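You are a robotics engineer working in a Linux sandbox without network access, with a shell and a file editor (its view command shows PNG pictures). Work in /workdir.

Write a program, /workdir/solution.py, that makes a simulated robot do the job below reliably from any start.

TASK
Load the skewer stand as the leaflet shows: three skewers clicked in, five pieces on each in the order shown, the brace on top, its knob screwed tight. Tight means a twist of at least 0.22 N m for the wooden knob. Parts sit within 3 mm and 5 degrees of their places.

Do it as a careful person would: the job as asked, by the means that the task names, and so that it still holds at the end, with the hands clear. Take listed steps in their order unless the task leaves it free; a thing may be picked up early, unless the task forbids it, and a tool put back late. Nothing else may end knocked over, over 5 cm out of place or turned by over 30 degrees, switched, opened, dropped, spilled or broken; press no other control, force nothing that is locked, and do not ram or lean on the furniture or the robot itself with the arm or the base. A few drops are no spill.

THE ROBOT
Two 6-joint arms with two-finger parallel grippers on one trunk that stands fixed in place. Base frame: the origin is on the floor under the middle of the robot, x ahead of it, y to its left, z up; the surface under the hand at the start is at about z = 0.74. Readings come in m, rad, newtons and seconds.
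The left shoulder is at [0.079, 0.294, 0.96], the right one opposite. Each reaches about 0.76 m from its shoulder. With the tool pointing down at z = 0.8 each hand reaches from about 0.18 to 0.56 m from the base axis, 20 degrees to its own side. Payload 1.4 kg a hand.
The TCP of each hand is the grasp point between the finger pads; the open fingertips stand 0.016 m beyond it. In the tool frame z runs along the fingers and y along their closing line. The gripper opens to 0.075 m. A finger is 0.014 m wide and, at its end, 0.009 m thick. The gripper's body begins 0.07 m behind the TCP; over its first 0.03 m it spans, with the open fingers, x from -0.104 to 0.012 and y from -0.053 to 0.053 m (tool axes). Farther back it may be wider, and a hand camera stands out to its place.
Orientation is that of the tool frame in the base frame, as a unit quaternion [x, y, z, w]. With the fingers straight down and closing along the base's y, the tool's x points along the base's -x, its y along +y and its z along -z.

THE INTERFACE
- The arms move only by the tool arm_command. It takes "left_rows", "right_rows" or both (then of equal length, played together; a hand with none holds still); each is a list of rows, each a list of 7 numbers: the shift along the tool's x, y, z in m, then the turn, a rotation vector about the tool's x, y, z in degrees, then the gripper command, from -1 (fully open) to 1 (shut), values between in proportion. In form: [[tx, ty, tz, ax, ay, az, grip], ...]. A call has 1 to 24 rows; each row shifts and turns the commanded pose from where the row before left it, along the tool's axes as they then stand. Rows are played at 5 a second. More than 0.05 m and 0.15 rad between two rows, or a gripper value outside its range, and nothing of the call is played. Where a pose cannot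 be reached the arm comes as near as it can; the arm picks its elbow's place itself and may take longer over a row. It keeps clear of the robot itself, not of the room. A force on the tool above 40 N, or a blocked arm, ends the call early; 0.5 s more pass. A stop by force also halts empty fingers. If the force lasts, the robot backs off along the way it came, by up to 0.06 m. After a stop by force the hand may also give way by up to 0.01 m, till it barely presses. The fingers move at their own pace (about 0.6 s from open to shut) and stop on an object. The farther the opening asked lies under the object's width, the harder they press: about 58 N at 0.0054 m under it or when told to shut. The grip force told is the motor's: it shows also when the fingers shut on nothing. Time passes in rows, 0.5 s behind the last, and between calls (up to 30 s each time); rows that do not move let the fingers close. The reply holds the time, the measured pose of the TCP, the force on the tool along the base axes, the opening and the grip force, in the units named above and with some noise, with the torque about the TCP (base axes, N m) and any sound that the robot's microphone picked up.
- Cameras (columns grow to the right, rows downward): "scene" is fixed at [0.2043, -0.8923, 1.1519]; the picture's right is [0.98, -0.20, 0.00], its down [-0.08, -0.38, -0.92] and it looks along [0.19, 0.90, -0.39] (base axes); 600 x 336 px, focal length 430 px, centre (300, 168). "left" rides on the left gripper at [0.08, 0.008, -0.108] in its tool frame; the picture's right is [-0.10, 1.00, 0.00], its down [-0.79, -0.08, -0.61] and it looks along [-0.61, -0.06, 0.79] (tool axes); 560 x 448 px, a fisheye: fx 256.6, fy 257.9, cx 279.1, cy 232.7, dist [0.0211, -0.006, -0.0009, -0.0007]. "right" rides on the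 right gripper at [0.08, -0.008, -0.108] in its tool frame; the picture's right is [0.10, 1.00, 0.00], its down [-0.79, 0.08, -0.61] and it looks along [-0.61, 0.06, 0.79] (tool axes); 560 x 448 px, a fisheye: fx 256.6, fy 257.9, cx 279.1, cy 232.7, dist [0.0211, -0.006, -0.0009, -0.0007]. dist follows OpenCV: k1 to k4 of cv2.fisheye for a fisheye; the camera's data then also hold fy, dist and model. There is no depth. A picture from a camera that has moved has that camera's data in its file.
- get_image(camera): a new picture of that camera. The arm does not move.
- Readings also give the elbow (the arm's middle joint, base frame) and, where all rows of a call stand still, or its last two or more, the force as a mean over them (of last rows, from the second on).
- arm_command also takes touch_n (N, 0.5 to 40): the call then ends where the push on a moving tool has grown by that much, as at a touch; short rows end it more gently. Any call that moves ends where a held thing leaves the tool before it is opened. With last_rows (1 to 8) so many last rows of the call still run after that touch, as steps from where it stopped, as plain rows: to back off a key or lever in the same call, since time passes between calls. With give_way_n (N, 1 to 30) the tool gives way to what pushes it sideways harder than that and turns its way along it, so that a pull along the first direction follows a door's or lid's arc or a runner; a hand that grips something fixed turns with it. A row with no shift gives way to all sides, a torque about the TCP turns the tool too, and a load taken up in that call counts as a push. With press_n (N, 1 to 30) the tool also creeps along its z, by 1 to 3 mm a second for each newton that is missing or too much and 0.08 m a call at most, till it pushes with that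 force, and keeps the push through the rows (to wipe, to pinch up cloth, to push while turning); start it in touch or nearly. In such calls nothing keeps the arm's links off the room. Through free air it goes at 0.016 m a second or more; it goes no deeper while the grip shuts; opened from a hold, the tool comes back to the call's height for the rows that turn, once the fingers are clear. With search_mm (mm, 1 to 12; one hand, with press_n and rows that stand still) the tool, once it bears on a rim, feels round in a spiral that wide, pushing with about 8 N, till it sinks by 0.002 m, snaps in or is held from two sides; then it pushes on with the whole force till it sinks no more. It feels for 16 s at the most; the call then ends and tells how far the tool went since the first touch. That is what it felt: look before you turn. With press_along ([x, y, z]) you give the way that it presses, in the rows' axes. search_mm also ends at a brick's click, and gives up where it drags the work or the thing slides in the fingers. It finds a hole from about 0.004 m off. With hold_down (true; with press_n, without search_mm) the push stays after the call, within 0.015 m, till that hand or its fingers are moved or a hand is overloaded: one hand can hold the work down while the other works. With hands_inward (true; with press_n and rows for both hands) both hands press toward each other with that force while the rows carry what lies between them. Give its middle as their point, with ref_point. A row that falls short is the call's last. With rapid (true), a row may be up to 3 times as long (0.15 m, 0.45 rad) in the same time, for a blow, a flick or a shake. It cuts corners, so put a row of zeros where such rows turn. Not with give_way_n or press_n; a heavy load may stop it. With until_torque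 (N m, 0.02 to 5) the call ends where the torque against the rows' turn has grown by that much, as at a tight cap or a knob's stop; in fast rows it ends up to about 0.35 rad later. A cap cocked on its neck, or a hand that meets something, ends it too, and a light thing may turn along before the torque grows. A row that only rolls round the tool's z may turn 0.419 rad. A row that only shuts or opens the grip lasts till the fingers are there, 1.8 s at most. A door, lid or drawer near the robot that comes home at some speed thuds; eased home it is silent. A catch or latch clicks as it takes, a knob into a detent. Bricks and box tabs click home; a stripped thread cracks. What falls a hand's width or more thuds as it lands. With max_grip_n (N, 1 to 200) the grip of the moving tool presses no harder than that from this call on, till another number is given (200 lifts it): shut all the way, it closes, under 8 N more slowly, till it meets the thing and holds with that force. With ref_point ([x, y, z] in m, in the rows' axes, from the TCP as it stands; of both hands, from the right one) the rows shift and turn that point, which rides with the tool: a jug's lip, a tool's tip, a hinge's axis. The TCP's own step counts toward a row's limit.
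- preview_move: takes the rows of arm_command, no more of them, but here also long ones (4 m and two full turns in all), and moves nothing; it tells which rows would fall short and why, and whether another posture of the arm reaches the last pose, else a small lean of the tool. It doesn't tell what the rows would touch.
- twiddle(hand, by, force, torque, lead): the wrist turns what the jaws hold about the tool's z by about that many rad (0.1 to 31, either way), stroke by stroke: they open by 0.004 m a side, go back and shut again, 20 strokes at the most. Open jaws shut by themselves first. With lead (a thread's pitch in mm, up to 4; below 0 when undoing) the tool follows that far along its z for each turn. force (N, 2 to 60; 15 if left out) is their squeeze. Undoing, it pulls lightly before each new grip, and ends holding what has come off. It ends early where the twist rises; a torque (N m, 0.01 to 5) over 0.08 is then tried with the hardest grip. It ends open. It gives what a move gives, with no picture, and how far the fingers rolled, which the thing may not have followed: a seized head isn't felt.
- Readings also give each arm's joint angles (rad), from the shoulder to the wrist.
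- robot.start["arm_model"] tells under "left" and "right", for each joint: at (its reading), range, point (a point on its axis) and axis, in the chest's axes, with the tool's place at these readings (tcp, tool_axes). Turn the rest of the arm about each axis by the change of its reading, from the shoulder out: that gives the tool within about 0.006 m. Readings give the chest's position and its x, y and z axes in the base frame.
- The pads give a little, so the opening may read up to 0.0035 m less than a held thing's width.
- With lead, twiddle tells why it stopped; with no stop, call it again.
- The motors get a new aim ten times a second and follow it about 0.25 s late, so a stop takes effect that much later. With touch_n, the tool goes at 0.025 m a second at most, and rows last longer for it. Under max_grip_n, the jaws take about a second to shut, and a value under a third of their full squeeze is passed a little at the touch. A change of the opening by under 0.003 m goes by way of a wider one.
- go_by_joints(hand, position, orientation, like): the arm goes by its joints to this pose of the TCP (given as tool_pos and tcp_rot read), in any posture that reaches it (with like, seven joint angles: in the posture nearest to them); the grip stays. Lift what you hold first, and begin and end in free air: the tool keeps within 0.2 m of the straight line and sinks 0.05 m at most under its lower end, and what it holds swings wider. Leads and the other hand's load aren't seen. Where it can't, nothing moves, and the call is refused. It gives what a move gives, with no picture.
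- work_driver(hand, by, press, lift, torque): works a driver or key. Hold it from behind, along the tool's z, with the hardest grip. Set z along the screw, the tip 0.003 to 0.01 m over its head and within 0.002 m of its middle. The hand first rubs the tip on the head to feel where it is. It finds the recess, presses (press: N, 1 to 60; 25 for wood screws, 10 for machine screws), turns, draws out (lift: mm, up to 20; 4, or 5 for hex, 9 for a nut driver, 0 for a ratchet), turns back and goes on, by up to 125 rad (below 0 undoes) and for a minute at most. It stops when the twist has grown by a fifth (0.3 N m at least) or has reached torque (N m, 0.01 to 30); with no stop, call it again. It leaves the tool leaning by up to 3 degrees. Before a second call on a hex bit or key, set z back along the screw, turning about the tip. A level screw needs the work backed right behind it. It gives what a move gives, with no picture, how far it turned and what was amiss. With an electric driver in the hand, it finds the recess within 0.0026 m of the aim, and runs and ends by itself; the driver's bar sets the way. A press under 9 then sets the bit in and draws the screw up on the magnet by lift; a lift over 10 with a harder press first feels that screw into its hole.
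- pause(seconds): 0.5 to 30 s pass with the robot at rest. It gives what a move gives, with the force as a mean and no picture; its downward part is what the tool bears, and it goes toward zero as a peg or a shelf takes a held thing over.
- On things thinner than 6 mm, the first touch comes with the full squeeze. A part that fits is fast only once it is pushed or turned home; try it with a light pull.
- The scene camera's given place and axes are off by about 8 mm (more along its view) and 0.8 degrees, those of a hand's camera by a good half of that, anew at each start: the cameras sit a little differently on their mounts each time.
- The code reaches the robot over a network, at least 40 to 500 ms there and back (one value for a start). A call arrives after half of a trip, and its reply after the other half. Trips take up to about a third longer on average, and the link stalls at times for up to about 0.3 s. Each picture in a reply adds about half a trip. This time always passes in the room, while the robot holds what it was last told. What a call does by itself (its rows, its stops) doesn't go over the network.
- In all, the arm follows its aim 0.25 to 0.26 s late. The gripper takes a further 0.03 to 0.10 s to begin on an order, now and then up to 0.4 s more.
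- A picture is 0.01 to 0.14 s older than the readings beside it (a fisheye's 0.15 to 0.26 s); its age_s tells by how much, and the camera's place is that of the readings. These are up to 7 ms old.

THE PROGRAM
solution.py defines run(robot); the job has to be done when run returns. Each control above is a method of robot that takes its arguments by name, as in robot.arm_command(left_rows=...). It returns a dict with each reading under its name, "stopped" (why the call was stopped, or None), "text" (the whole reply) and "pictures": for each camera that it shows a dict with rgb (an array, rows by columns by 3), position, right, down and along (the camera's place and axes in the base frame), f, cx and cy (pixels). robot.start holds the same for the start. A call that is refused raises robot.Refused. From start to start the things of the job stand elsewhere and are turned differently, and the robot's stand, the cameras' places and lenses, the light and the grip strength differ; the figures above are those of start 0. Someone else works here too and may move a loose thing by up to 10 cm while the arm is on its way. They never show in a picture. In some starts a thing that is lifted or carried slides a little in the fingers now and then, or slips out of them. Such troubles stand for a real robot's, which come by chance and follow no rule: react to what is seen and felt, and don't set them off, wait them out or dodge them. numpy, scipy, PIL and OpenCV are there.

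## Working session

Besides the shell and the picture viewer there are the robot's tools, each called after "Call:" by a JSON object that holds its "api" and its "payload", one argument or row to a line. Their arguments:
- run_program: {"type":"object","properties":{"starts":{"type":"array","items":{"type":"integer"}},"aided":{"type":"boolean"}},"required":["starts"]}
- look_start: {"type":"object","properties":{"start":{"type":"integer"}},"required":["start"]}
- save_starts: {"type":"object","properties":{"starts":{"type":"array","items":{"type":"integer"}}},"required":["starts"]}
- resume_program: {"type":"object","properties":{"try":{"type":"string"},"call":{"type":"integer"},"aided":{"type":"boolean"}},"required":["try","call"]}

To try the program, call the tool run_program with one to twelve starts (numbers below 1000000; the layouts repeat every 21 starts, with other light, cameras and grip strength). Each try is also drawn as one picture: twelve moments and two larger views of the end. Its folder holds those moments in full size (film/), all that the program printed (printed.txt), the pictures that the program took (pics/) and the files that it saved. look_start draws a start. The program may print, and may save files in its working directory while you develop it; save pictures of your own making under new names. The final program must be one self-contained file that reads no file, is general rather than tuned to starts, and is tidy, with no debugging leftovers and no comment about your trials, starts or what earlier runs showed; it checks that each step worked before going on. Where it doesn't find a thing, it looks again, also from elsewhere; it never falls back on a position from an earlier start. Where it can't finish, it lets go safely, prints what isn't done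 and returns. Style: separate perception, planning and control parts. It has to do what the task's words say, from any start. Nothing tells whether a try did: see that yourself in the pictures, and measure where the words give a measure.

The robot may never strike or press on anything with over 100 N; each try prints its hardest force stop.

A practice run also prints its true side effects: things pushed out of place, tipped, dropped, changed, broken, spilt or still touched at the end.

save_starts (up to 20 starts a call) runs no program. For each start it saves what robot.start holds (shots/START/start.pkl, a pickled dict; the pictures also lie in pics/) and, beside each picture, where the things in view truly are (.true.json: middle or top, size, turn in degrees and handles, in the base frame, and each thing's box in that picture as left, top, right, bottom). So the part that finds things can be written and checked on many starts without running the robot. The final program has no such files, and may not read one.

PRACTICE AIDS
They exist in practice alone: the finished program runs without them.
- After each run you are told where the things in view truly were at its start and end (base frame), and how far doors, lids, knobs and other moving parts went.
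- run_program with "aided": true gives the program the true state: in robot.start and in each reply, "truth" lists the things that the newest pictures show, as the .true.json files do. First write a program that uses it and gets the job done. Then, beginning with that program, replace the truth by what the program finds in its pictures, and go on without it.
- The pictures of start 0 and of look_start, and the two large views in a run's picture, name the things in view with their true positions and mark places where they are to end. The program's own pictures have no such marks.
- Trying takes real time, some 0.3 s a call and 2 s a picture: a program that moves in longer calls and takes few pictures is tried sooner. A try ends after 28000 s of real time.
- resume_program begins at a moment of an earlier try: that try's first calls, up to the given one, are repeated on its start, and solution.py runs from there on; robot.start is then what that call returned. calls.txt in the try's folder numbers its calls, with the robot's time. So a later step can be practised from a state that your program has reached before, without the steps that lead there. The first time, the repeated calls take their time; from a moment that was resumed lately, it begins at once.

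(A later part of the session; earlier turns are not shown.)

```bash
cd /workdir/dev; sed -n 284,672p m4_things.py
```

```text
    return [Thing(SKEWER, fit.pose) for fit in fits if fit.agreement > 0.15 and brassiness(views, fit.pose) < 0.12]


def steel_lines(views, table):
    """(share, middle, direction) of lines as long as a skewer: each streak in a view, at the heights that suit the others."""
    heights, lines = TABLE + np.r_[3:42:3, 42:170:8] * MM, []
    pairs = np.array([pair for pair in itertools.product(heights, heights) if min(pair) < TABLE + 0.06])
    for view in views:
        grid, plan = plan_view([view], "streak", 0.01, 0.002)
        mask = (plan > 0.5) & (outside_of(table, TABLE_SIZE, grid) < 0)
        segments = cv2.HoughLinesP(mask.astype(np.uint8), 1, DEG, 35, minLineLength=35, maxLineGap=4)
        for j, i, n, m in np.reshape([] if segments is None else segments, (-1, 4)):
            ends = view.on_level(view.project(grid[[i, m], [j, n]]), pairs)
            a, b = ends[share_of(views, "streak", np.linspace(ends[:, 0], ends[:, 1], 12)).mean(0).argmax()]
            run = (a + b) / 2 + np.outer(np.arange(-50, 51) * 0.003, unit(b - a))
            shares = np.convolve(share_of(views, "streak", run), np.full(53, 1 / 53), "same")
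            lines.append((shares.max(), run[shares.argmax()], unit(b - a)))
    return sorted(lines, key=lambda line: -line[0])


def along(middle, axis):
    """The pose of a skewer with its middle and its axis as given; its y is level."""
    return Pose(middle - MIDWAY * axis, about(2, bearing(axis)) @ about(1, angle_between(axis, UP)))


def contrast(view, points, offset, spread=(0,)):
    """How much the colour at each point differs from that at offset on either side, from 0 to 1.

    A change of tint counts more than one of brightness, as shadows and highlights keep their tint.
    """
    def colour(way):
        level = np.log(sample(view.image, view.project(points + way * offset)) + 20)
        return 4 * level - 3 * level.mean(-1, keepdims=True)

    beside = np.array([colour(1), colour(-1)])
    return np.mean([np.tanh(2.5 * norm(colour(way) - beside).min(0)) for way in spread], 0)


def profiles(views, line, axis):
    """How clearly a shaft shows at each point of a line, and how clearly a collar."""
    rod, wings, weights = 0.0, 0.0, 0.3
    for view in views:
        sight = unit(line - view.pose.p)
        side = unit(np.cross(axis, sight))
        past = np.cross(side, sight) * (6 + 9 * abs(np.sum(sight * axis, -1, keepdims=True))) * MM
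        weight = view.sees(line) * np.minimum(0.3 / norm(line - view.pose.p), 1) ** 4
        rod = rod + weight * (contrast(view, line, 5.5 * MM * side, (-0.3, 0, 0.3)) * view.at("grey", line) - 0.25)
        wings = wings + weight * sum(contrast(view, line + way * 7 * MM * side, past) for way in (1, -1)) / 2
        weights = weights + weight
    return rod / weights, wings / weights


def slide_along(views, shaft, reach, ways):
    """How well a skewer's length and its collar show on the axis of shaft, and its pose, within reach (mm) of that."""
    z = np.arange(-100 - reach, 101 + reach) * MM
    rod, wings = profiles(views, shaft.points(np.outer(MIDWAY + z, UP)), shaft.axis)
    options = []
    for middle, way in itertools.product(np.arange(-reach, reach + 1) * MM, ways):
        ahead = way * (z - middle) + MIDWAY
        inside, collar = (ahead > SKEWER.foot[2]) & (ahead < SKEWER_LENGTH - 3 * MM), abs(ahead + 2 * MM) < 2.5 * MM
        options.append((rod[inside & ~collar].sum() / 30 + wings[collar].mean(), middle, way))
    print('      ways', ['%.2f %.0f' % (max(o for o in options if o[2] == w)[0], max(o for o in options if o[2] == w)[1] / MM) for w in ways])  #DEV
    clarity, middle, way = max(options)
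    return clarity, along(shaft.point((MIDWAY + middle) * UP), way * shaft.axis)


def recentre(view, pose):
    """How well a skewer that doesn't stand shows in one view, and its pose, shifted and turned level to suit that."""
    shifts = np.mgrid[-12:13, -12:13].reshape(2, -1, 1) * MM
    a, b = pose.points(np.outer([0, 2 * MIDWAY], UP))[:, None] + shifts * unit(np.cross(UP, pose.axis))
    best = np.argmax(profiles([view], np.linspace(a, b, 40), unit(b - a))[0].mean(0) - 10 * abs(shifts).sum((0, 2)))
    clarity, found = slide_along([view], along((a[best] + b[best]) / 2, unit(b[best] - a[best])), 15, [1])
    print('    recentre', (found.p - pose.p) / MM, 'clarity %.2f' % clarity)  #DEV
    return clarity, SKEWER.like(found, pose)


def fit_fallen(views, pose):
    """Fits a skewer that doesn't stand, on about the axis of pose: first its shaft, then all of it."""
    def fit_at(start, parts, slide):
        spread = np.r_[2.5, 2.5, slide, 2, 2.5, 1] * np.repeat([MM, DEG], 3)
        return Fit(views, parts, lambda x: start @ Pose(x[:3], turn(x[3:])), spread, (4, 3, 2))

    clarity, pose = slide_along(views, fit_at(pose, SKEWER.PROFILE[2:], 0.1).pose, 36, [1, -1])
    fit = fit_at(pose, SKEWER.PROFILE, 2)
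    fit.merit = clarity * fit.agreement
    print('    fallen', fit.pose.p / MM, fit.pose.axis, 'clarity %.2f agree %.2f' % (clarity, fit.agreement))  #DEV
    return fit


def find_fallen(views, table, standing):
    """The skewers, other than those standing, that lie or lean anywhere on the table, the clearest first."""
    tried, fits = [], []
    for share, middle, axis in steel_lines(views, table):
        if share > 0.4 and len(tried) < 6 and all(norm(middle - other) > 0.02 for other in tried):
            tried.append(middle)
            fits.append(fit_fallen(views, along(middle, axis)))
    poses = [thing.pose for thing in standing]
    for fit in sorted(fits, key=lambda fit: -fit.merit):
        if fit.merit > 1.3 and all(norm(np.cross(pose.axis, fit.pose.points(SHAFT) - pose.p)).max() > 0.025 for pose in poses):
            poses.append(fit.pose)
    return [Thing(SKEWER, pose) for pose in poses[len(standing):]]


def spot(view, kinds):
    """(kind, middle) for each patch that has the colour and about the size of a thing on the table."""
    spots = []
    for kind in kinds:
        for blob in view.blobs(kind.name, 30):
            at = view.on_level(blob.mean(0), TABLE + (0.022 if kind is KNOB else BOARD / 2 + kind.height / 2))
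            if kind.matches(view, blob) and 0.15 < at[0] < 0.9 and abs(at[1]) < 0.7:
                rim = silhouette(view, Pose(at), kind.parts[0].body)[1]
                size = len(blob) / cv2.contourArea(rim.astype(np.float32))
                if (0.25 if kind is KNOB else 0.5) < size < 1.5 and sample(view.free, rim).mean() > 0.85:
                    spots.append((kind, at))
    return spots


def gather(views, kinds, stand):
    """(kind, middle, views that show it) for each thing spotted, the best attested first."""
    groups = []
    for view in views:
        for kind, at in spot(view, kinds):
            if norm(stand.points(SOCKETS)[:, :2] - at[:2]).min() < 0.022:
                continue
            sight = at - view.pose.p
            entry = (at, (sight[2] / norm(sight) ** 2) ** 4, view)
            group = next((g for k, g in groups if k is kind and norm(g[0][0] - at) < 0.024), None)
            if group is None:
                groups.append((kind, [entry]))
            else:
                group.append(entry)
                group.sort(key=lambda e: -e[1])
    groups.sort(key=lambda item: -sum(e[1] ** 0.25 for e in item[1]))
    return [(kind, np.average([e[0] for e in group], 0, [e[1] for e in group]), [e[2] for e in group])
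            for kind, group in groups]


def hole_evidence(views, kind, pose):
    """How clearly a dark hole shows where a piece at pose would have one, from 0 to 1."""
    if kind not in PIECES:
        return 0.7
    evidence, weights = 0.0, 0.1
    for view in views:
        z = np.sign(facing(view, pose)) * kind.height / 2 / MM
        hole, flesh = (view.at("shade", pose.points(lathe((r, z), corners=10))).mean() for r in (1.5, 8))
        weight = max(abs(facing(view, pose)) - 0.25, 0)
        evidence, weights = evidence + weight * np.clip((hole - flesh) / 0.4, 0, 1), weights + weight
    return evidence / weights


def fit_resting(views, kind, at, R, level, tilt_spread, reaches=(5, 3, 2)):
    """Fits a thing whose lowest point rests at level, starting from the attitude R."""
    def place(x):
        turned = turn(x[3:]) @ R
        return Pose([at[0] + x[0], at[1] + x[1], level + x[2] - (kind.body @ turned[2]).min()], turned)

    spread = [0.008, 0.008, 1.2 * MM, tilt_spread, tilt_spread, 25 * DEG]
    return Fit(views, kind.parts, place, spread, reaches)


def resting_poses(views, kind, at, levels, by_edge):
    """How a piece or the knob near at may lie: (score, pose) for flat, leaning and on its side, the best first."""
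    def best(attitudes, levels, tilt_spread, penalty):
        fits = [fit_resting(views, kind, start(level), R, level, tilt_spread) for R in attitudes for level in levels]
        scores = [fit.agreement + 0.3 * hole_evidence(views, kind, fit.pose) for fit in fits]
        return max(scores) - penalty, fits[np.argmax(scores)].pose

    def start(level):
        return at if len(views) > 1 else views[0].on_level(views[0].project(at), level + kind.height / 2)

    yaws = [about(2, yaw * DEG) for yaw in ((0, 30, 60) if kind.symmetry else (0,))]
    ways = [about(2, azimuth * DEG) for azimuth in range(0, 360, 45)]
    found = [best(yaws + [about(0, np.pi)] * (kind is KNOB), levels, 0.3 * DEG, 0.0)]
    if found[0][0] < 1.08:
        leaning_ = [way @ about(1, 25 * DEG) @ way.T @ found[0][1].R for way in ways[::2]]
        lying = [way @ about(1, tilt * DEG) for way in ways[:8 if kind is KNOB else 4] for tilt in SIDE_RESTS[kind]]
        found += [best(leaning_, levels[:1], 15 * DEG, 0.07 if by_edge else 0.2), best(lying, levels, 3 * DEG, 0.07)]
    return sorted(found, key=lambda item: -item[0])


class Landmark:
    """A fixed outline for the bundle adjustment; spread is (level shift, height, tilt, turn)."""

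    def __init__(self, parts, pose, spread=(0.03, 1e-5, 1e-5, 10 * DEG)):
        self.parts, self.pose, self.spread = parts, pose, np.array(spread)[[0, 0, 1, 2, 2, 3]]


def adjust(views, landmarks, arms, reach, matches=None):
    """Bundle adjustment: the joint errors of the given arms, the views' poses and the landmarks' poses together."""
    if matches is None:
        matches = [(i, j, trace(view, mark.pose, mark.parts, reach))
                   for i, view in enumerate(views) for j, mark in enumerate(landmarks)]
    rows = [(np.full(found.sum(), i), np.full(found.sum(), j), points[found],
             unit(np.cross(*(views[i].rays(edge[found] + k * normal[found, ::-1] * [1, -1]) for k in (0, 1))))
             @ views[i].pose.R * views[i].focal[0])
            for i, j, (points, edge, normal, found) in matches if found.sum() > max(8, 0.5 * len(found))]
    if not rows:
        return
    seen_in, part_of, points, planes = (np.concatenate(column) for column in zip(*rows))
    q, mounts = np.array([view.q for view in views]), stack([view.mount for view in views])
    read = stack([view.kin.true_pose(view.q) for view in views])
    places, freedom = stack([mark.pose for mark in landmarks]), np.array([mark.spread for mark in landmarks])
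    slack = np.repeat([0.8 * MM, 0.15 * DEG], 3)
    sizes = np.cumsum([len(arms) * len(Kinematics.ERROR_SPREAD), 6 * len(views)])

    def unpack(x):
        errors, strays, moves = np.split(x, sizes)
        errors = errors.reshape(-1, len(Kinematics.ERROR_SPREAD)) * Kinematics.ERROR_SPREAD
        tools = Pose(read.p, read.R)
        for kin, error in zip(arms, errors):
            own = np.array([view.kin is kin for view in views])
            tool = kin.true_pose(q[own], error)
            tools.p[own], tools.R[own] = tool.p, tool.R
        return errors, (tools @ mounts).nudged(strays.reshape(-1, 6) * slack), places.nudged(moves.reshape(-1, 6) * freedom)

    def misses(x):
        _, cameras, poses = unpack(x)
        relative = (cameras[:, None].inverse() @ poses[None])[seen_in, part_of]
        return np.sum(unit(relative.point(points)) * planes, 1)

    start = np.concatenate([*(kin.error / Kinematics.ERROR_SPREAD for kin in arms), np.zeros(6 * len(views + landmarks))])
    errors, cameras, poses = unpack(descend(misses, start, reach, len(points))[0])
    for kin, error in zip(arms, errors):
        kin.error = error
    for i, view in enumerate(views):
        view.pose = cameras[i]
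    for j, mark in enumerate(landmarks):
        mark.pose = poses[j]


def calibrate(views):
    """Finds the arms' joint errors from the survey.

    Returns the poses of the stand and the boards, and whether the stand kept its place all through the views.
    """
    parts, guesses, matches = RIM_PARTS + SOCKET_PARTS, [], []
    for i, view in enumerate(views):
        guess = guess_stand(view)
        fit = guess and fit_from_afar(view, parts, guess, (0.02, 4 * DEG), (12, 8, 4, 2))
        if fit and fit.agreement > 0.55:
            guesses.append(guess)
            matches.append((i, 0, trace(view, fit.pose, parts, 2)))
    arms = list(dict.fromkeys(views[i].kin for i, *_ in matches))
    if len(arms) < 2:
        return None, {}, False
    stand = Landmark(parts, on_table(np.median([guess.p for guess in guesses], 0), bearing(guesses[0].R[:, 0])))
    for reach in (60, 4):
        adjust(views, [stand], arms, reach, matches)
    pose, boards = register(views, stand, arms)
    print('    steady', [round(fit_pose([views[i]], parts, pose, (MM, MM, 1e-5, 1e-5), (2,)).agreement, 2) for i, *_ in matches])  #DEV
    return pose, boards, all(fit_pose([views[i]], parts, pose, (MM, MM, 1e-5, 1e-5), (2,)).agreement > 0.3 for i, *_ in matches)


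def register(views, stand, arms=()):
    """Makes the views agree on the stand (a landmark), the boards and the pieces; returns the first two's poses."""
    boards = {name: find_board(views, name) for name in BOARD_SIZES}
    boards = {name: Landmark(board_parts(name), pose) for name, pose in boards.items() if pose}
    landmarks = [stand, *boards.values()]
    adjust(views, landmarks, arms, 6)
    for kind, at, shown in gather(views, PIECES, stand.pose)[:15]:
        fit = max((fit_pose(shown, kind.parts, Pose(at, about(2, yaw * DEG)), (0.006, 0.005, 1e-4, 25 * DEG), (5, 3))
                   for yaw in ((0, 30, 60) if kind.symmetry else (0,))), key=lambda fit: fit.support)
        if len(shown) > 2 and fit.agreement > 0.6:
            landmarks.append(Landmark(kind.parts, fit.pose, (0.02, 3 * MM, 1e-4, 5 * DEG)))
    for reach in (3, 2):
        adjust(views, landmarks, arms, reach)
    return stand.pose, {name: board.pose for name, board in boards.items()}


def colour_share(views, thing):
    """How much of a thing's middle shows its material in most views; not a number where it is out of sight."""
    material, points = thing.kind.parts[0].material, thing.pose.points(0.6 * thing.kind.parts[0].body)
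    shares = [view.at(material, points[view.sees(points)]).mean() for view in views if view.sees(points).mean() > 0.7]
    return np.median(shares) if shares else np.nan


def colourless(view, thing):
    """Whether a view shows a thing from where its colour is lacking: a knob that doesn't stand upright, end on."""
    return thing.kind is KNOB and thing.pose.axis[2] < 0.9 and abs(facing(view, thing.pose)) > 0.85


def refit(view, kind, pose, spread, frame=None, roughly=True):
    """A thing from close by; spread is how far it may have shifted (mm) and turned (degrees) in frame.

    Seen end on, an onion's rings pass for its outline, so that its size doesn't tell how far away it is.
    """
    spread, sight = np.array(spread) * np.repeat([MM, DEG], 3), unit(pose.p - view.pose.p)
    fit = track(view, kind.close_up(view, pose), pose, frame or Pose(pose.p), spread, kind in PIECES, roughly)
    if kind is ONION and abs(facing(view, pose)) > 0.9:
        fit.pose = fit.pose.shifted((pose.p - fit.pose.p) @ sight * sight)
    return fit


def fit_in_hand(view, load):
    """How a thing sits in the jaws: mostly as it was taken, but it may have slid down or pivoted."""
    kind, tool, taken = load.kind, view.tool, view.tool @ load.taken
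    across = unit(np.cross(tool.R[:, 1], taken.axis))
    grip = Pose(tool.point(ANCHOR), np.transpose([across, np.cross(taken.axis, across), taken.axis]))

    def moved(pivot=0, drop=0, twist=0):
        return grip @ Pose(-drop * MM * UP, about(1, pivot * DEG) @ about(2, twist * DEG)) @ grip.inverse() @ taken

    def merit(fit):
        shift = (fit.pose @ taken.inverse()).point(grip.p) - grip.p
        return fit.merit - 12 * norm(shift) - 0.004 / DEG * angle_between(fit.pose.axis, taken.axis)

    if kind is SKEWER:
        return fit_held_skewer(view, load, grip, moved)
    firm = (1.8, 1.5, 3, 3, 4, 6)
    fits = [refit(view, kind, taken, firm, grip, roughly=False)]
    fits += [refit(view, kind, moved(twist=twist), firm, grip) for twist in ((0, -11, 11, -22, 22) if kind is BRACE else (0,))]
    if kind.skin or max(fit.agreement for fit in fits) < 0.62:
        starts = [tool @ load.pose, moved(drop=8), moved(drop=16), *map(moved, (-26, -12, 12, 26))]
        fits += [refit(view, kind, start, (3, 1.5, 5, 3, 8, 10), grip) for start in starts]
    return max(fits, key=merit)


def fit_held_skewer(view, load, grip, moved):
    """A skewer hangs straight and slides down, and pivots only if its foot is caught.

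    Its shaft looks the same either way, so the fits are rated by the collar alone, which a brass socket resembles.
    """
    def rated(pivot, drop, spread, roughly=True):
        fit = refit(view, SKEWER, moved(pivot, drop), spread, grip, roughly)
        collar = SKEWER.close_up(view, fit.pose)[0]._replace(material=None)
        brassy = view.at("brass", fit.pose.points(0.7 * collar.body)).mean()
        fit.agreement = agreement(view, fit.pose, collar) * ramp(brassy, 0.6, 0.3)
        fit.merit = fit.agreement - 0.003 * abs(drop) - 0.1 * (pivot != 0) - 0.002 * abs(pivot)
        return fit

    deep = 1.2 if facing(view, moved()) > 0.7 else 2.5
    firm = (deep, 1, 1.5, 2, 3, 1) if load.bumped else (deep, 1, 5, 2, 0.7, 1)
    fits = [rated(0, 0, firm, roughly=False), rated(0, 0, firm)]
    if max(fit.agreement for fit in fits) < 0.75:
        fits += [rated(0, drop, (deep, 1, 5, 2, 0.7, 1)) for drop in range(8, 49, 8)]
    if max(fit.agreement for fit in fits) < 0.6:
        fits += [rated(pivot, drop, (deep, 1, 4, 2, 3, 1)) for pivot in range(-42, 67, 4) for drop in (0, 12, 24)]
    return max(fits, key=lambda fit: fit.merit)


class Scene:
    """What is known of the table: the fixed things, the loose ones, what the stand carries and the grasps tried so far."""

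    def __init__(self, views, stand, boards):
        self.stand, self.boards = stand, boards
        self.table = find_rectangle(views, "table", 0.0, TABLE_SIZE, 0.006, np.arange(-10, 11) * DEG)[1]
        self.leaflet = find_leaflet(views, stand)
        self.loose, self.fitted, self.tried = [], [], []
        self.take_stock(views)

    def with_stand_at(self, pose):
        """The scene once the stand, with whatever lies in its tray, has been carried to pose."""
        scene, carry = copy.copy(self), pose @ self.stand.inverse()
        scene.stand = pose
        scene.loose = [Thing(thing.kind, carry @ thing.pose) if self.in_tray(thing.pose.p) else thing for thing in self.loose]
        return scene

    def in_tray(self, at):
        return norm((at - self.stand.p)[:2]) < 0.1

    def of_kind(self, kind):
        return [thing for thing in self.loose if thing.kind is kind]

    def lacking(self, kind):
        """How many things of a kind are yet to go on the stand."""
        return WANTED[kind] - sum(thing.kind is kind for thing in self.fitted)

    @property
    def next_kind(self):
        return next((kind for kind in WANTED if self.lacking(kind)), None)

    def seats(self, kind):
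        """Where on the stand, in its frame, the things of a kind that are lacking belong."""
        if kind in (BRACE, KNOB):
            return [(SHOULDER_TOP if kind is BRACE else BRACE_TOP) * UP - kind.foot]
        return [at + self.stack_top(socket) * UP - kind.foot * (kind in PIECES) for socket, at in enumerate(SOCKETS)
                if all(thing.kind is not kind for thing in self.on_socket(socket))]

    def on_socket(self, socket):
        """The skewer and the pieces on a socket, from the bottom up."""
        return [thing for thing in self.fitted if norm(thing.pose.p[:2] - SOCKETS[socket, :2]) < 0.01]

    def stack_top(self, socket):
        return COLLAR_TOP + sum(thing.kind.height for thing in self.on_socket(socket)[1:])

    def brace_on_peg(self):
        return any(norm(thing.pose.p - (self.boards["wood"] @ PEG).p) < 0.015 for thing in self.of_kind(BRACE))

    def over_edge(self, at, names=tuple(BOARD_SIZES)):
```

```bash
cd /workdir/dev; cat m7_job.py
```

```text
# ======================================================================================
# The job
# ======================================================================================

# Hand, place, azimuth and tilt (degrees) of the poses from which the table is surveyed.
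LOOKOUTS = [("left", 0.28, 0.26, 1.0, -10, 0), ("right", 0.30, -0.40, 0.99, 0, 0), ("right", 0.44, -0.34, 0.98, 20, 12),
            ("right", 0.42, -0.12, 0.99, 45, 15), ("right", 0.30, -0.17, 1.0, 15, 0), ("right", 0.27, -0.27, 0.90, 35, 10),
            ("right", 0.27, -0.42, 0.99, -15, 0), ("left", 0.46, 0.22, 0.98, -10, 15), ("left", 0.48, 0.20, 0.87, -30, 25),
            ("left", 0.31, 0.14, 0.87, -40, 12), ("left", 0.30, 0.10, 0.99, -40, 10), ("left", 0.40, 0.0, 0.99, -45, 22)]
# Changes of the joint angles by which further rounds see the table from elsewhere.
VARIATIONS = np.array([[0, 0, 0, 0, 0, 0], [0.12, -0.05, 0, -0.2, 0, 0.15], [-0.12, -0.1, -0.1, 0.1, 0, -0.15]])
PARKS = {"left": Pose([0.28, 0.36, 0.99], leaning(0.0, 0.0)), "right": Pose([0.27, -0.42, 0.99], leaning(-15 * DEG, 0.0))}

# How a kind is handled: the grip force, how exactly it is aimed, how far aside it is tried next,
# the force that counts as a touch, and how far beyond its place it is pushed.
Handling = collections.namedtuple("Handling", "grip tolerance aside touch push")
HANDLING = {**{kind: Handling(25, 1.2 * MM, 3 * MM, 9, 0) for kind in PIECES},
            SKEWER: Handling(200, 0.8 * MM, 2.5 * MM, 15, 15 * MM),
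            BRACE: Handling(200, 0.6 * MM, 1.2 * MM, 8, 5 * MM),
            KNOB: Handling(200, 0.6 * MM, 1.6 * MM, 8, 4 * MM)}
CLEARANCE = 7 * MM
PITCH = 1.25 * MM
TIGHT = 0.33
PATIENCE = 30
# What the fits raise when a picture shows nothing of what they expect.
MISREADINGS = (ValueError, IndexError, ArithmeticError, cv2.error)


class Setback(Exception):
    """A step that didn't work and has to be begun anew."""


class Surprise(Setback):
    """A setback after which the whole table has to be looked over again."""


class Job:
    def __init__(self, robot):
        readings = dict(robot.start)
        self.robot = robot  #DEV
        self.hands = {side: Hand(robot, side, readings) for side in ("left", "right")}
        self.kins = {side: hand.kin for side, hand in self.hands.items()}
        self.lookouts = [(self.hands[side], self.kins[side].inverse(Pose(place, leaning(azimuth * DEG, tilt * DEG)))[0])
                         for side, *place, azimuth, tilt in LOOKOUTS]
        self.variations = itertools.cycle(VARIATIONS)
        self.scene, self.tight, self.knocks, self.blanks = None, False, 0, 0

    # ---- The steps in their order ----

    def work(self):
        self.survey()
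        self.load_stand()

    def load_stand(self):
        tries = collections.Counter()
        while not self.tight:
            kind = self.scene.next_kind or KNOB
            tries[kind] += 1
            if tries[kind] > PATIENCE:
                raise Setback(f"no headway with the {kind.name}")
            if self.blanks > len(VARIATIONS):
                raise Setback(f"no {kind.name} is to be had")
            if self.knocks > 2:
                raise Setback("something unseen is in the way")
            try:
                self.advance()
            except Setback as setback:
                print(f"Setback with the {kind.name}: {setback}")
                self.recover(isinstance(setback, Surprise))
            except MISREADINGS as fault:
                import traceback; traceback.print_exc()  #DEV
                print(f"Lost track of the {kind.name}: {fault}")
                self.recover(True)

    def advance(self):
        """Moves one thing, as a rule onto the stand; when all are there, tightens the knob."""
        scene, kind = self.scene, self.scene.next_kind
        hand = next((hand for hand in self.hands.values() if hand.load), None)
        transfer = homing(self.kins, {side: hand.kin for side, hand in self.hands.items() if not hand.load}, scene)
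        if transfer:
            self.carry_stand(self.hands[transfer.side], transfer)
        elif hand:
            hand.retries += 1
            again = hand.load.kind is SKEWER and hand.retries % 3
            self.bring(hand, open_goals(scene, kind) if again else table_goals(scene, hand.load.kind))
        elif kind is None:
            self.tighten()
        else:
            transfer = next_transfer(self.kins, scene, kind)
            self.blanks = 0 if transfer else self.blanks + 1
            if transfer is None:
                raise Surprise("there is no way to take it" if scene.of_kind(kind) else "it isn't to be seen")
            print('[%d %.0fs]' % (self.robot.n, self.hands['left'].readings['clock']), transfer.thing.kind.name, transfer.side, transfer.thing.pose.p / MM, 'to', transfer.end.p / MM, 'cost %.2f' % transfer.cost, 'tilt %.0f hold %.0f' % (angle_between(transfer.grasp.axis, -UP) / DEG, np.arcsin(-transfer.hold.R[2, 0]) / DEG))  #DEV
            self.pick(self.hands[transfer.side], transfer)
            self.bring(self.hands[transfer.side], [transfer.goal])

    def recover(self, look_round):
        """Gets the hands clear after a setback, and forgets a load that has gone."""
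        for hand in self.hands.values():
            if hand.load and not hand.grips(hand.load.kind):
                hand.load, look_round = None, True
            for _ in range(6):
                if min(Obstacles(self.scene).arm_gaps(hand.kin, hand.q, hand.spheres())) < 0.01:
                    hand.line(hand.tool.shifted(0.025 * UP), touch_n=15)
        if look_round:
            self.search()

    def finish(self):
        """Puts down whatever is still held and takes the hands away."""
        for hand in [*self.hands.values()] * 3:
            with contextlib.suppress(Setback):
                if hand.load and hand.grips(hand.load.kind):
                    self.bring(hand, table_goals(self.scene, hand.load.kind))
            with contextlib.suppress(Setback):
                self.park(hand)

    def not_done(self):
        if self.scene is None:
            return ["everything"]
        lacking = [f"{self.scene.lacking(kind)} x {kind.name}" for kind in WANTED if self.scene.lacking(kind)]
        return lacking + ["tightening the knob"] * (not self.tight)

    # ---- Looking ----

    def survey(self):
        """Looks the table over with both hands, and from that finds the cameras' and the arms' errors and the scene."""
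        for rounds_left, variation in zip((2, 1, 0), VARIATIONS):
            views = []
            for hand, posture in self.lookouts:
                hand.kin.error = 0 * hand.kin.error
                hand.through([posture + variation / 3])
                views.append(hand.look())
            for hand in self.hands.values():
                own = [view for view in views if view.kin is hand.kin]
                hand.mount = fit_mount(own)
                for view in own:
                    view.remount(hand.mount)
            stand, boards, steady = calibrate(views)
            if len(boards) == len(BOARD_SIZES) and (steady or not rounds_left):
                self.scene = Scene(views, stand, boards)
                print('survey', self.robot.n, 'stand', stand.p / MM, {k.name: len(self.scene.of_kind(k)) for k in WANTED})  #DEV
                return
        raise Setback("the stand and the boards weren't found")

    def search(self):
        """Looks the table over again, each time from other places, and finds the stand and all loose things anew."""
        views, variation = [], next(self.variations)
        for hand, posture in sorted(self.lookouts, key=lambda lookout: lookout[0].side):
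            with contextlib.suppress(Setback):
                hand.opening = hand.opening if hand.load else hand.WIDEST
                self.travel(hand, self.clear_posture(hand, posture + variation))
                self.robot.tag = 'search'  #DEV
                views.append(hand.past_the_load(hand.look()))
        if views:
            self.scene.renew(views)
        print('search', self.robot.n, len(views), {k.name: len(self.scene.of_kind(k)) for k in WANTED})  #DEV

    def clear_posture(self, hand, posture):
        """The posture, or one a little higher at which the hand is well clear of everything."""
        postures, room = hand.kin.readings_for(hand.kin.true_pose(posture).shifted(np.outer([0, 0.03, 0.06], UP)))
        clear = (room > 0.03) & (np.min(Obstacles(self.scene).arm_gaps(hand.kin, postures, hand.spheres()), 0) > 0.025)
        if not clear.any():
            raise Setback("there is no room to look from there")
        return postures[clear.argmax()]

    def see_stand(self, hand, view):
        stand = self.scene.stand_in(hand.past_the_load(view))
        if stand is None:
            raise Surprise("the stand doesn't show as it should")
        return stand

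    def see_load(self, hand, view):
        """Updates how the load sits in the jaws."""
        self.check(hand)
        fit = fit_in_hand(self.scene.past_the_post(view, hand.foot) if hand.load.kind is SKEWER else view, hand.load)
        print('    in hand', (view.tool.inverse().point(fit.pose.p) - hand.load.taken.p) / MM, fit.x[3:] / DEG, 'agree %.2f' % fit.agreement)  #DEV
        if fit.agreement > (0.5 if hand.load.kind is SKEWER else 0.25):
            hand.load.pose = view.tool.inverse() @ fit.pose

    # ---- Moving ----

    def check(self, hand, stopped=None):
        if hand.load and not hand.grips(hand.load.kind):
            raise Surprise("it slipped out of the jaws")
        if stopped and "passed its limit" in stopped:
            self.knocks += 1
            raise Surprise(stopped)
        if stopped:
            raise (Surprise if stopped == LEANT else Setback)(stopped)

    def move(self, hand, posture):
        for margin in (0.028, 0.016, 0.008):
            way = route(hand.kin, hand.q, posture, Obstacles(self.scene), hand.spheres(), margin)
            if way is not None:
                return self.check(hand, hand.through(way, 1.5 * margin))
        raise Setback("no free way")

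    def park(self, hand):
        if norm(hand.tool.p - PARKS[hand.side].p) > 0.03:
            self.move(hand, hand.kin.readings_for(PARKS[hand.side])[0])

    def travel(self, hand, posture):
        """Moves a hand through free air, with the other one out of the way."""
        for other in self.hands.values():
            if other is not hand:
                self.park(other)
        self.move(hand, posture)

    # ---- Taking ----

    def pick(self, hand, transfer):
        scene, thing, kind = self.scene, transfer.thing, transfer.thing.kind
        thing.pose = kind.like(thing.pose, transfer.grasp @ transfer.hold.inverse())
        hold = thing.pose.inverse() @ transfer.grasp
        hand.opening = kind.opening
        scene.tried.append(transfer.grasp)
        self.travel(hand, hand.kin.readings_for(backed_off(transfer.grasp, HOVER))[0])
        self.robot.tag = 'hover ' + kind.name  #DEV
        view = hand.look()
        scene.update(view)
        seen = thing in scene.loose and scene.examine(view, thing)
        if thing not in scene.loose:
            raise Setback("it isn't where it was")
        grasp = thing.pose @ hold
        moved = norm(grasp.p - transfer.grasp.p) > 0.015 or angle_between(grasp.axis, transfer.grasp.axis) > 15 * DEG
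        if moved or np.isinf(grasping(hand.kin, Obstacles(scene, [thing]), kind, grasp[None], -LEAST)[0]):
            raise Setback("it lies otherwise than it seemed")
        seen = self.reach(hand, Thing(kind, seen), hold)
        held = hand.tool.inverse() @ seen
        hand.jaws(0, max_grip_n=HANDLING[kind].grip)
        print('    gap %.1f' % (hand.gap / MM), 'held', (held.p - hold.inverse().p) / MM)  #DEV
        if not hand.grips(kind):
            hand.jaws(kind.opening)
            hand.line(backed_off(hand.tool, HOVER))
            raise Setback("the jaws missed it")
        hand.load, hand.retries = Load(kind, squared(kind, held, hand.gap), bumped=not thing.in_holder), 0
        scene.loose.remove(thing)
        self.check(hand, hand.line(hand.tool.shifted(LIFT * UP)))

    def reach(self, hand, thing, hold):
        """Brings the open jaws round a thing, and returns its pose as seen from there.

        If they are stopped, it tries once more with their wide side farther from the table.
        """
        for hold in (hold, hold @ Pose([3 * MM, 0, 0])):
            grasp = thing.pose @ hold
            self.check(hand, hand.line(backed_off(grasp, 0.022)))
            hand.centre(grasp)
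            hand.close_in(grasp)
            landed = hand.read("contact_force")[2] > 4
            slack = np.array([6, 6, 12] if thing.fallen else [4, 6, 9 if landed and thing.kind in PIECES else 6]) * MM
            self.robot.tag = 'at ' + thing.kind.name  #DEV
            thing = Thing(thing.kind, self.scene.between_jaws(hand.look(), thing))
            grasp = thing.pose @ hold
            print('    short', hand.short_of(grasp) / MM, hand.read('contact_force'))  #DEV
            if thing.kind in PIECES and abs(hand.short_of(grasp)).max() < 2.5 * MM:
                return thing.pose
            if hand.short_of(grasp)[2] < slack[2] + 3 * MM:
                hand.centre(grasp)
                if abs(hand.short_of(grasp)[2]) > 3 * MM and not (landed and thing.fallen):
                    hand.close_in(grasp)
                    hand.centre(grasp)
                if np.all(abs(hand.short_of(grasp)) < slack):
                    return thing.pose
        hand.line(backed_off(hand.tool, HOVER))
        raise Setback("the jaws don't get round it")

    def carry_stand(self, hand, transfer):
        """Lifts the stand by its stud and sets it down at the transfer's end."""
        print('[%d] carry stand' % self.robot.n, hand.side, self.scene.stand.p / MM, 'to', transfer.end.p / MM, 'turn %.0f' % (turn_vector(transfer.end.R @ self.scene.stand.R.T)[2] / DEG), 'cost %.2f' % transfer.cost, 'tilt %.0f' % (angle_between(transfer.grasp.axis, -UP) / DEG))  #DEV
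        hand.opening = STUD.opening
        self.scene.tried.append(transfer.grasp)
        self.travel(hand, hand.kin.readings_for(backed_off(transfer.grasp, HOVER))[0])
        self.robot.tag = 'hover stud'  #DEV
        stand = self.see_stand(hand, hand.look())
        hand.line(stand @ transfer.hold, touch_n=12)
        hand.centre(stand @ transfer.hold)
        hand.jaws(0, max_grip_n=200)
        print('    gap %.1f' % (hand.gap / MM), 'err', (hand.tool.p - (stand @ transfer.hold).p) / MM, hand.read('contact_force'))  #DEV
        if hand.grips(STUD):
            carry = transfer.end @ self.scene.stand.inverse()
            first, last = hand.tool, carry @ hand.tool
            for stop in (first.shifted(LIFT * UP), last.shifted(LIFT * UP), last):
                hand.line(stop, touching=True)
                print('    carried', (hand.tool.p - stop.p) / MM, hand.read('contact_force'), 'gap %.1f' % (hand.gap / MM))  #DEV
            self.scene = self.scene.with_stand_at(transfer.end)
        hand.jaws(STUD.opening)
        hand.line(backed_off(hand.tool, 0.04))
        self.search()

    # ---- Placing ----

    def bring(self, hand, goals):
        """Takes the load to the best of the goals and leaves it there."""
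        kind, obstacles, hold = hand.load.kind, Obstacles(self.scene), hand.load.pose.inverse()
        for least in (LEAST, -2 * LEAST):
            options = [(*(column[0] for column in placing(hand.kin, obstacles, kind, hold[None], goal, least)), goal)
                       for goal in goals]
            first, last, cost, goal = min(options, key=lambda option: option[2], default=(None, None, np.inf, None))
            if np.isfinite(cost):
                break
        else:
            raise Setback("it can't be put there as it is held")
        self.travel(hand, hand.kin.readings_for(first @ hold)[0])
        if goal.seat is None:
            self.set_down(hand, last)
        else:
            self.fit_on(hand, goal, (last.p - (self.scene.stand @ goal.seat).p)[2])

    def let_go(self, hand):
        kind, hand.load = hand.load.kind, None
        hand.jaws(kind.opening)
        self.check(hand, hand.line(backed_off(hand.tool, 0.04)))

    def set_down(self, hand, pose):
        kind = hand.load.kind
        self.robot.tag = 'set down ' + kind.name  #DEV
        self.see_load(hand, hand.look())
        for _ in range(2):
            if (hand.tool @ hand.load.pose).p[2] > pose.p[2] + 4 * MM:
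                hand.line(pose.shifted(-3 * MM * UP) @ hand.load.pose.inverse(), touching=True, touch_n=8)
        self.check(hand)
        print('    set down', ((hand.tool @ hand.load.pose).p - pose.p) / MM)  #DEV
        self.scene.loose.append(Thing(kind, rested(kind, pose)))
        self.let_go(hand)

    def align(self, hand, goal, aside):
        """Sets the load's foot over its mate, or by aside (away from the camera, to its right) beside it; returns that place."""
        kind = hand.load.kind
        tolerance = HANDLING[kind].tolerance
        for _ in range(5):
            self.robot.tag = 'over ' + kind.name  #DEV
            view = hand.look()
            self.see_load(hand, view)
            if kind not in PIECES and hand.load.askew:
                hand.load = Load(kind, hand.load.pose, bumped=True)
                raise Setback("it sits askew in the jaws")
            seat = self.see_stand(hand, view) @ goal.seat
            ahead = unit((hand.foot - view.pose.p) * [1, 1, 0])
            mouth = seat.point((goal.mouth - goal.seat.p[2]) * UP) + aside @ [ahead, np.cross(ahead, UP)]
            pose, miss = hand.tool @ hand.load.pose, mouth - hand.foot_at(hand.dipped(mouth[2]))
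            yaw = bearing(seat.R[:, 0]) if kind is BRACE else None
            print('    miss', miss[:2] / MM, 'height %.1f lean %.1f' % ((hand.foot - mouth)[2] / MM, angle_between(pose.axis, UP) / DEG))  #DEV
            lean = angle_between(pose.axis, UP) > (5 if kind in PIECES else 3) * DEG
            if lean or hand.foot[2] - mouth[2] > 16 * MM or norm(miss[:2]) > 7 * MM:
                if hand.foot[2] < mouth[2] + 2 * MM:
                    hand.line(hand.tool.shifted((mouth[2] + CLEARANCE - hand.foot[2]) * UP))
                R = turn_onto(pose.axis, UP) @ pose.R
                R = R if yaw is None else about(2, wrap(yaw - bearing(R[:, 0]), kind.symmetry)) @ R
                self.check(hand, hand.line(Pose(mouth + CLEARANCE * UP - kind.foot, R) @ hand.load.pose.inverse()))
                hand.aim_at(mouth, 2 * tolerance, yaw)
            else:
                hand.aim_at(mouth, tolerance, yaw)
                if norm(miss[:2]) < 4 * tolerance:
                    break
        return mouth

    def fit_on(self, hand, goal, rise):
        """Puts the load on its mate, lets go of it at rise above its seat, and sees that it is there."""
        scene, kind = self.scene, hand.load.kind
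        depth = goal.mouth - goal.seat.p[2] - kind.foot[2] - rise
        for aside in np.array([(0, 0), (0, 0), (1, 0), (-1, 0), (0, 1), (0, -1), (2, 0), (-2, 0)]) * HANDLING[kind].aside:
            mouth = self.align(hand, goal, aside)
            entered = self.enter(hand, mouth, depth)
            self.check(hand)
            if entered:
                break
            hand.load = Load(kind, hand.load.pose, bumped=True)
            hand.relax()
            hand.line(hand.tool.shifted((mouth[2] + CLEARANCE + 3 * MM - hand.foot[2]) * UP))
        else:
            raise Setback("it doesn't go on")
        thing = Thing(kind, goal.seat.shifted(rise * UP * (kind is KNOB)))
        scene.fitted.append(thing)
        hand.heard = ""
        self.let_go(hand)
        self.robot.tag = 'done ' + kind.name  #DEV
        if "pop" in hand.heard or not scene.shows(hand.look(), thing):
            scene.fitted.remove(thing)
            if not kind.skin:
                scene.loose.append(Thing(kind, scene.stand @ thing.pose))
            raise Surprise("it didn't stay in its place")

    def enter(self, hand, mouth, depth):
        """Lowers the load onto its mate; returns whether it went on. Friction in the arm may feign a touch."""
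        kind, handling = hand.load.kind, HANDLING[hand.load.kind]
        hand.heard = ""
        hand.dip(mouth[2] - 6 * MM, touching=True)
        print('    dipped %.1f' % ((mouth[2] - hand.foot[2]) / MM), 'off', (hand.foot - mouth)[:2] / MM, 'F', hand.read('contact_force'))  #DEV
        if kind is KNOB:
            return self.start_thread(hand, mouth)
        if kind is SKEWER and hand.foot[2] > mouth[2] and hand.read("contact_force")[2] > 3.5:
            return False
        reached = -np.inf
        for _ in range(4):
            before, force = reached, handling.touch * (1.7 if reached > 7 * MM else 1)
            reached = hand.lower(mouth, depth + handling.push, force)
            if self.is_home(hand, reached - depth) or reached < before + 1.5 * MM:
                break
        threaded = kind in PIECES and reached > kind.height + 4 * MM
        return (threaded or self.is_home(hand, reached - depth)) and norm((hand.foot - mouth)[:2]) < 0.01

    @staticmethod
    def is_home(hand, beyond):
        if hand.load.kind is SKEWER:
            return "snap" in hand.heard or "click" in hand.heard
        return beyond > (-8 * MM if hand.load.kind in PIECES else -3.5 * MM)

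    def start_thread(self, hand, mouth):
        """Turns the knob under a light push; returns whether it has sunk onto the stud."""
        before, tool = hand.foot[2], hand.tool.shifted(mouth - (LEAD_IN + 3 * MM) * UP - hand.foot)
        hand.spin(tool, mouth, -110 * DEG, touching=True)
        after = hand.foot[2]
        print('    thread: below mouth %.1f then %.1f' % ((mouth[2] - before) / MM, (mouth[2] - after) / MM), hand.read('contact_force'))  #DEV
        if mouth[2] - after > (3 * MM if before - after > 3.5 * MM else 4.5 * MM):
            return True
        hand.relax()
        stopped = hand.line(hand.tool.shifted(0.012 * UP), touching=True)
        print('    pulled %.1f' % ((hand.foot[2] - after) / MM), hand.read('contact_force'))  #DEV
        if hand.foot[2] - after < 4.5 * MM and not stopped:
            hand.line(hand.tool.shifted(-MM * UP), touching=True)
            return True
        hand.spin(hand.tool, mouth, 110 * DEG)
        return False

    # ---- Tightening ----

    def tighten(self):
        """Screws the knob down stroke by stroke, and measures the twist that it bears."""
        scene, knob = self.scene, self.scene.fitted[-1]
        planned = (scene.stand @ knob.pose).p
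        stroke = best_stroke(self.kins, scene, planned)
        if stroke is None:
            raise Setback("no hand can turn it")
        hand, first, angle = self.hands[stroke[0]], *stroke[1:]
        hand.opening = KNOB.opening
        self.travel(hand, hand.kin.readings_for(first.shifted(0.02 * UP))[0])
        self.robot.tag = 'tighten'  #DEV
        view = hand.look()
        centre = (self.see_stand(hand, view) @ knob.pose).p
        first = first.shifted(centre - planned)
        print('[%d] tighten' % self.robot.n, hand.side, 'angle %.2f tilt %.0f' % (angle, angle_between(first.axis, -UP) / DEG), centre / MM)  #DEV
        self.check(hand, hand.line(first))
        for _ in range(int(44 / angle) + 1):
            hand.jaws(0, max_grip_n=200)
            if not hand.grips(KNOB):
                scene.fitted.remove(knob)
                break
            sink = np.clip(knob.pose.p[2] + KNOB.foot[2] - BRACE_TOP, 0, PITCH * angle / (2 * np.pi))
            stopped = hand.spin(first, centre, -angle, sink, touching=True, until_torque=0.3)
            print('    stroke', (hand.tool.p - TABLE * UP) / MM, 'F', hand.read('contact_force'), 'M', hand.read('moment'))  #DEV
            first, knob.pose = first.shifted(-sink * UP), knob.pose.shifted(-sink * UP)
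            self.tight = bool(stopped) and hand.wind_up(centre, TIGHT) > TIGHT
            if self.tight:
                hand.spin(hand.tool, centre, 0.005)
                break
            hand.jaws(KNOB.opening)
            back = (bearing(first.R[:, 1]) - bearing(hand.tool.R[:, 1]) + 0.3) % (2 * np.pi) - 0.3
            hand.spin(Pose(centre, about(2, -back)) @ first.shifted(-centre), centre, back, stride=0.04)
        hand.jaws(KNOB.opening)
        hand.line(hand.tool.shifted(0.025 * UP))
        self.robot.tag = 'tight'  #DEV
        hand.look()  #DEV
        if not self.tight:
            raise (Surprise if scene.lacking(KNOB) else Setback)("it doesn't get tight")


def run(robot):
    job = Job(robot)
    try:
        job.work()
    except (Setback, robot.Refused, *MISREADINGS) as trouble:
        import traceback; traceback.print_exc()  #DEV
        print(f"Giving up: {trouble}")
    if job.scene:
        job.finish()
    print("Not done: " + ", ".join(job.not_done()) if job.not_done() else "The stand is loaded and its knob is tight.")
```

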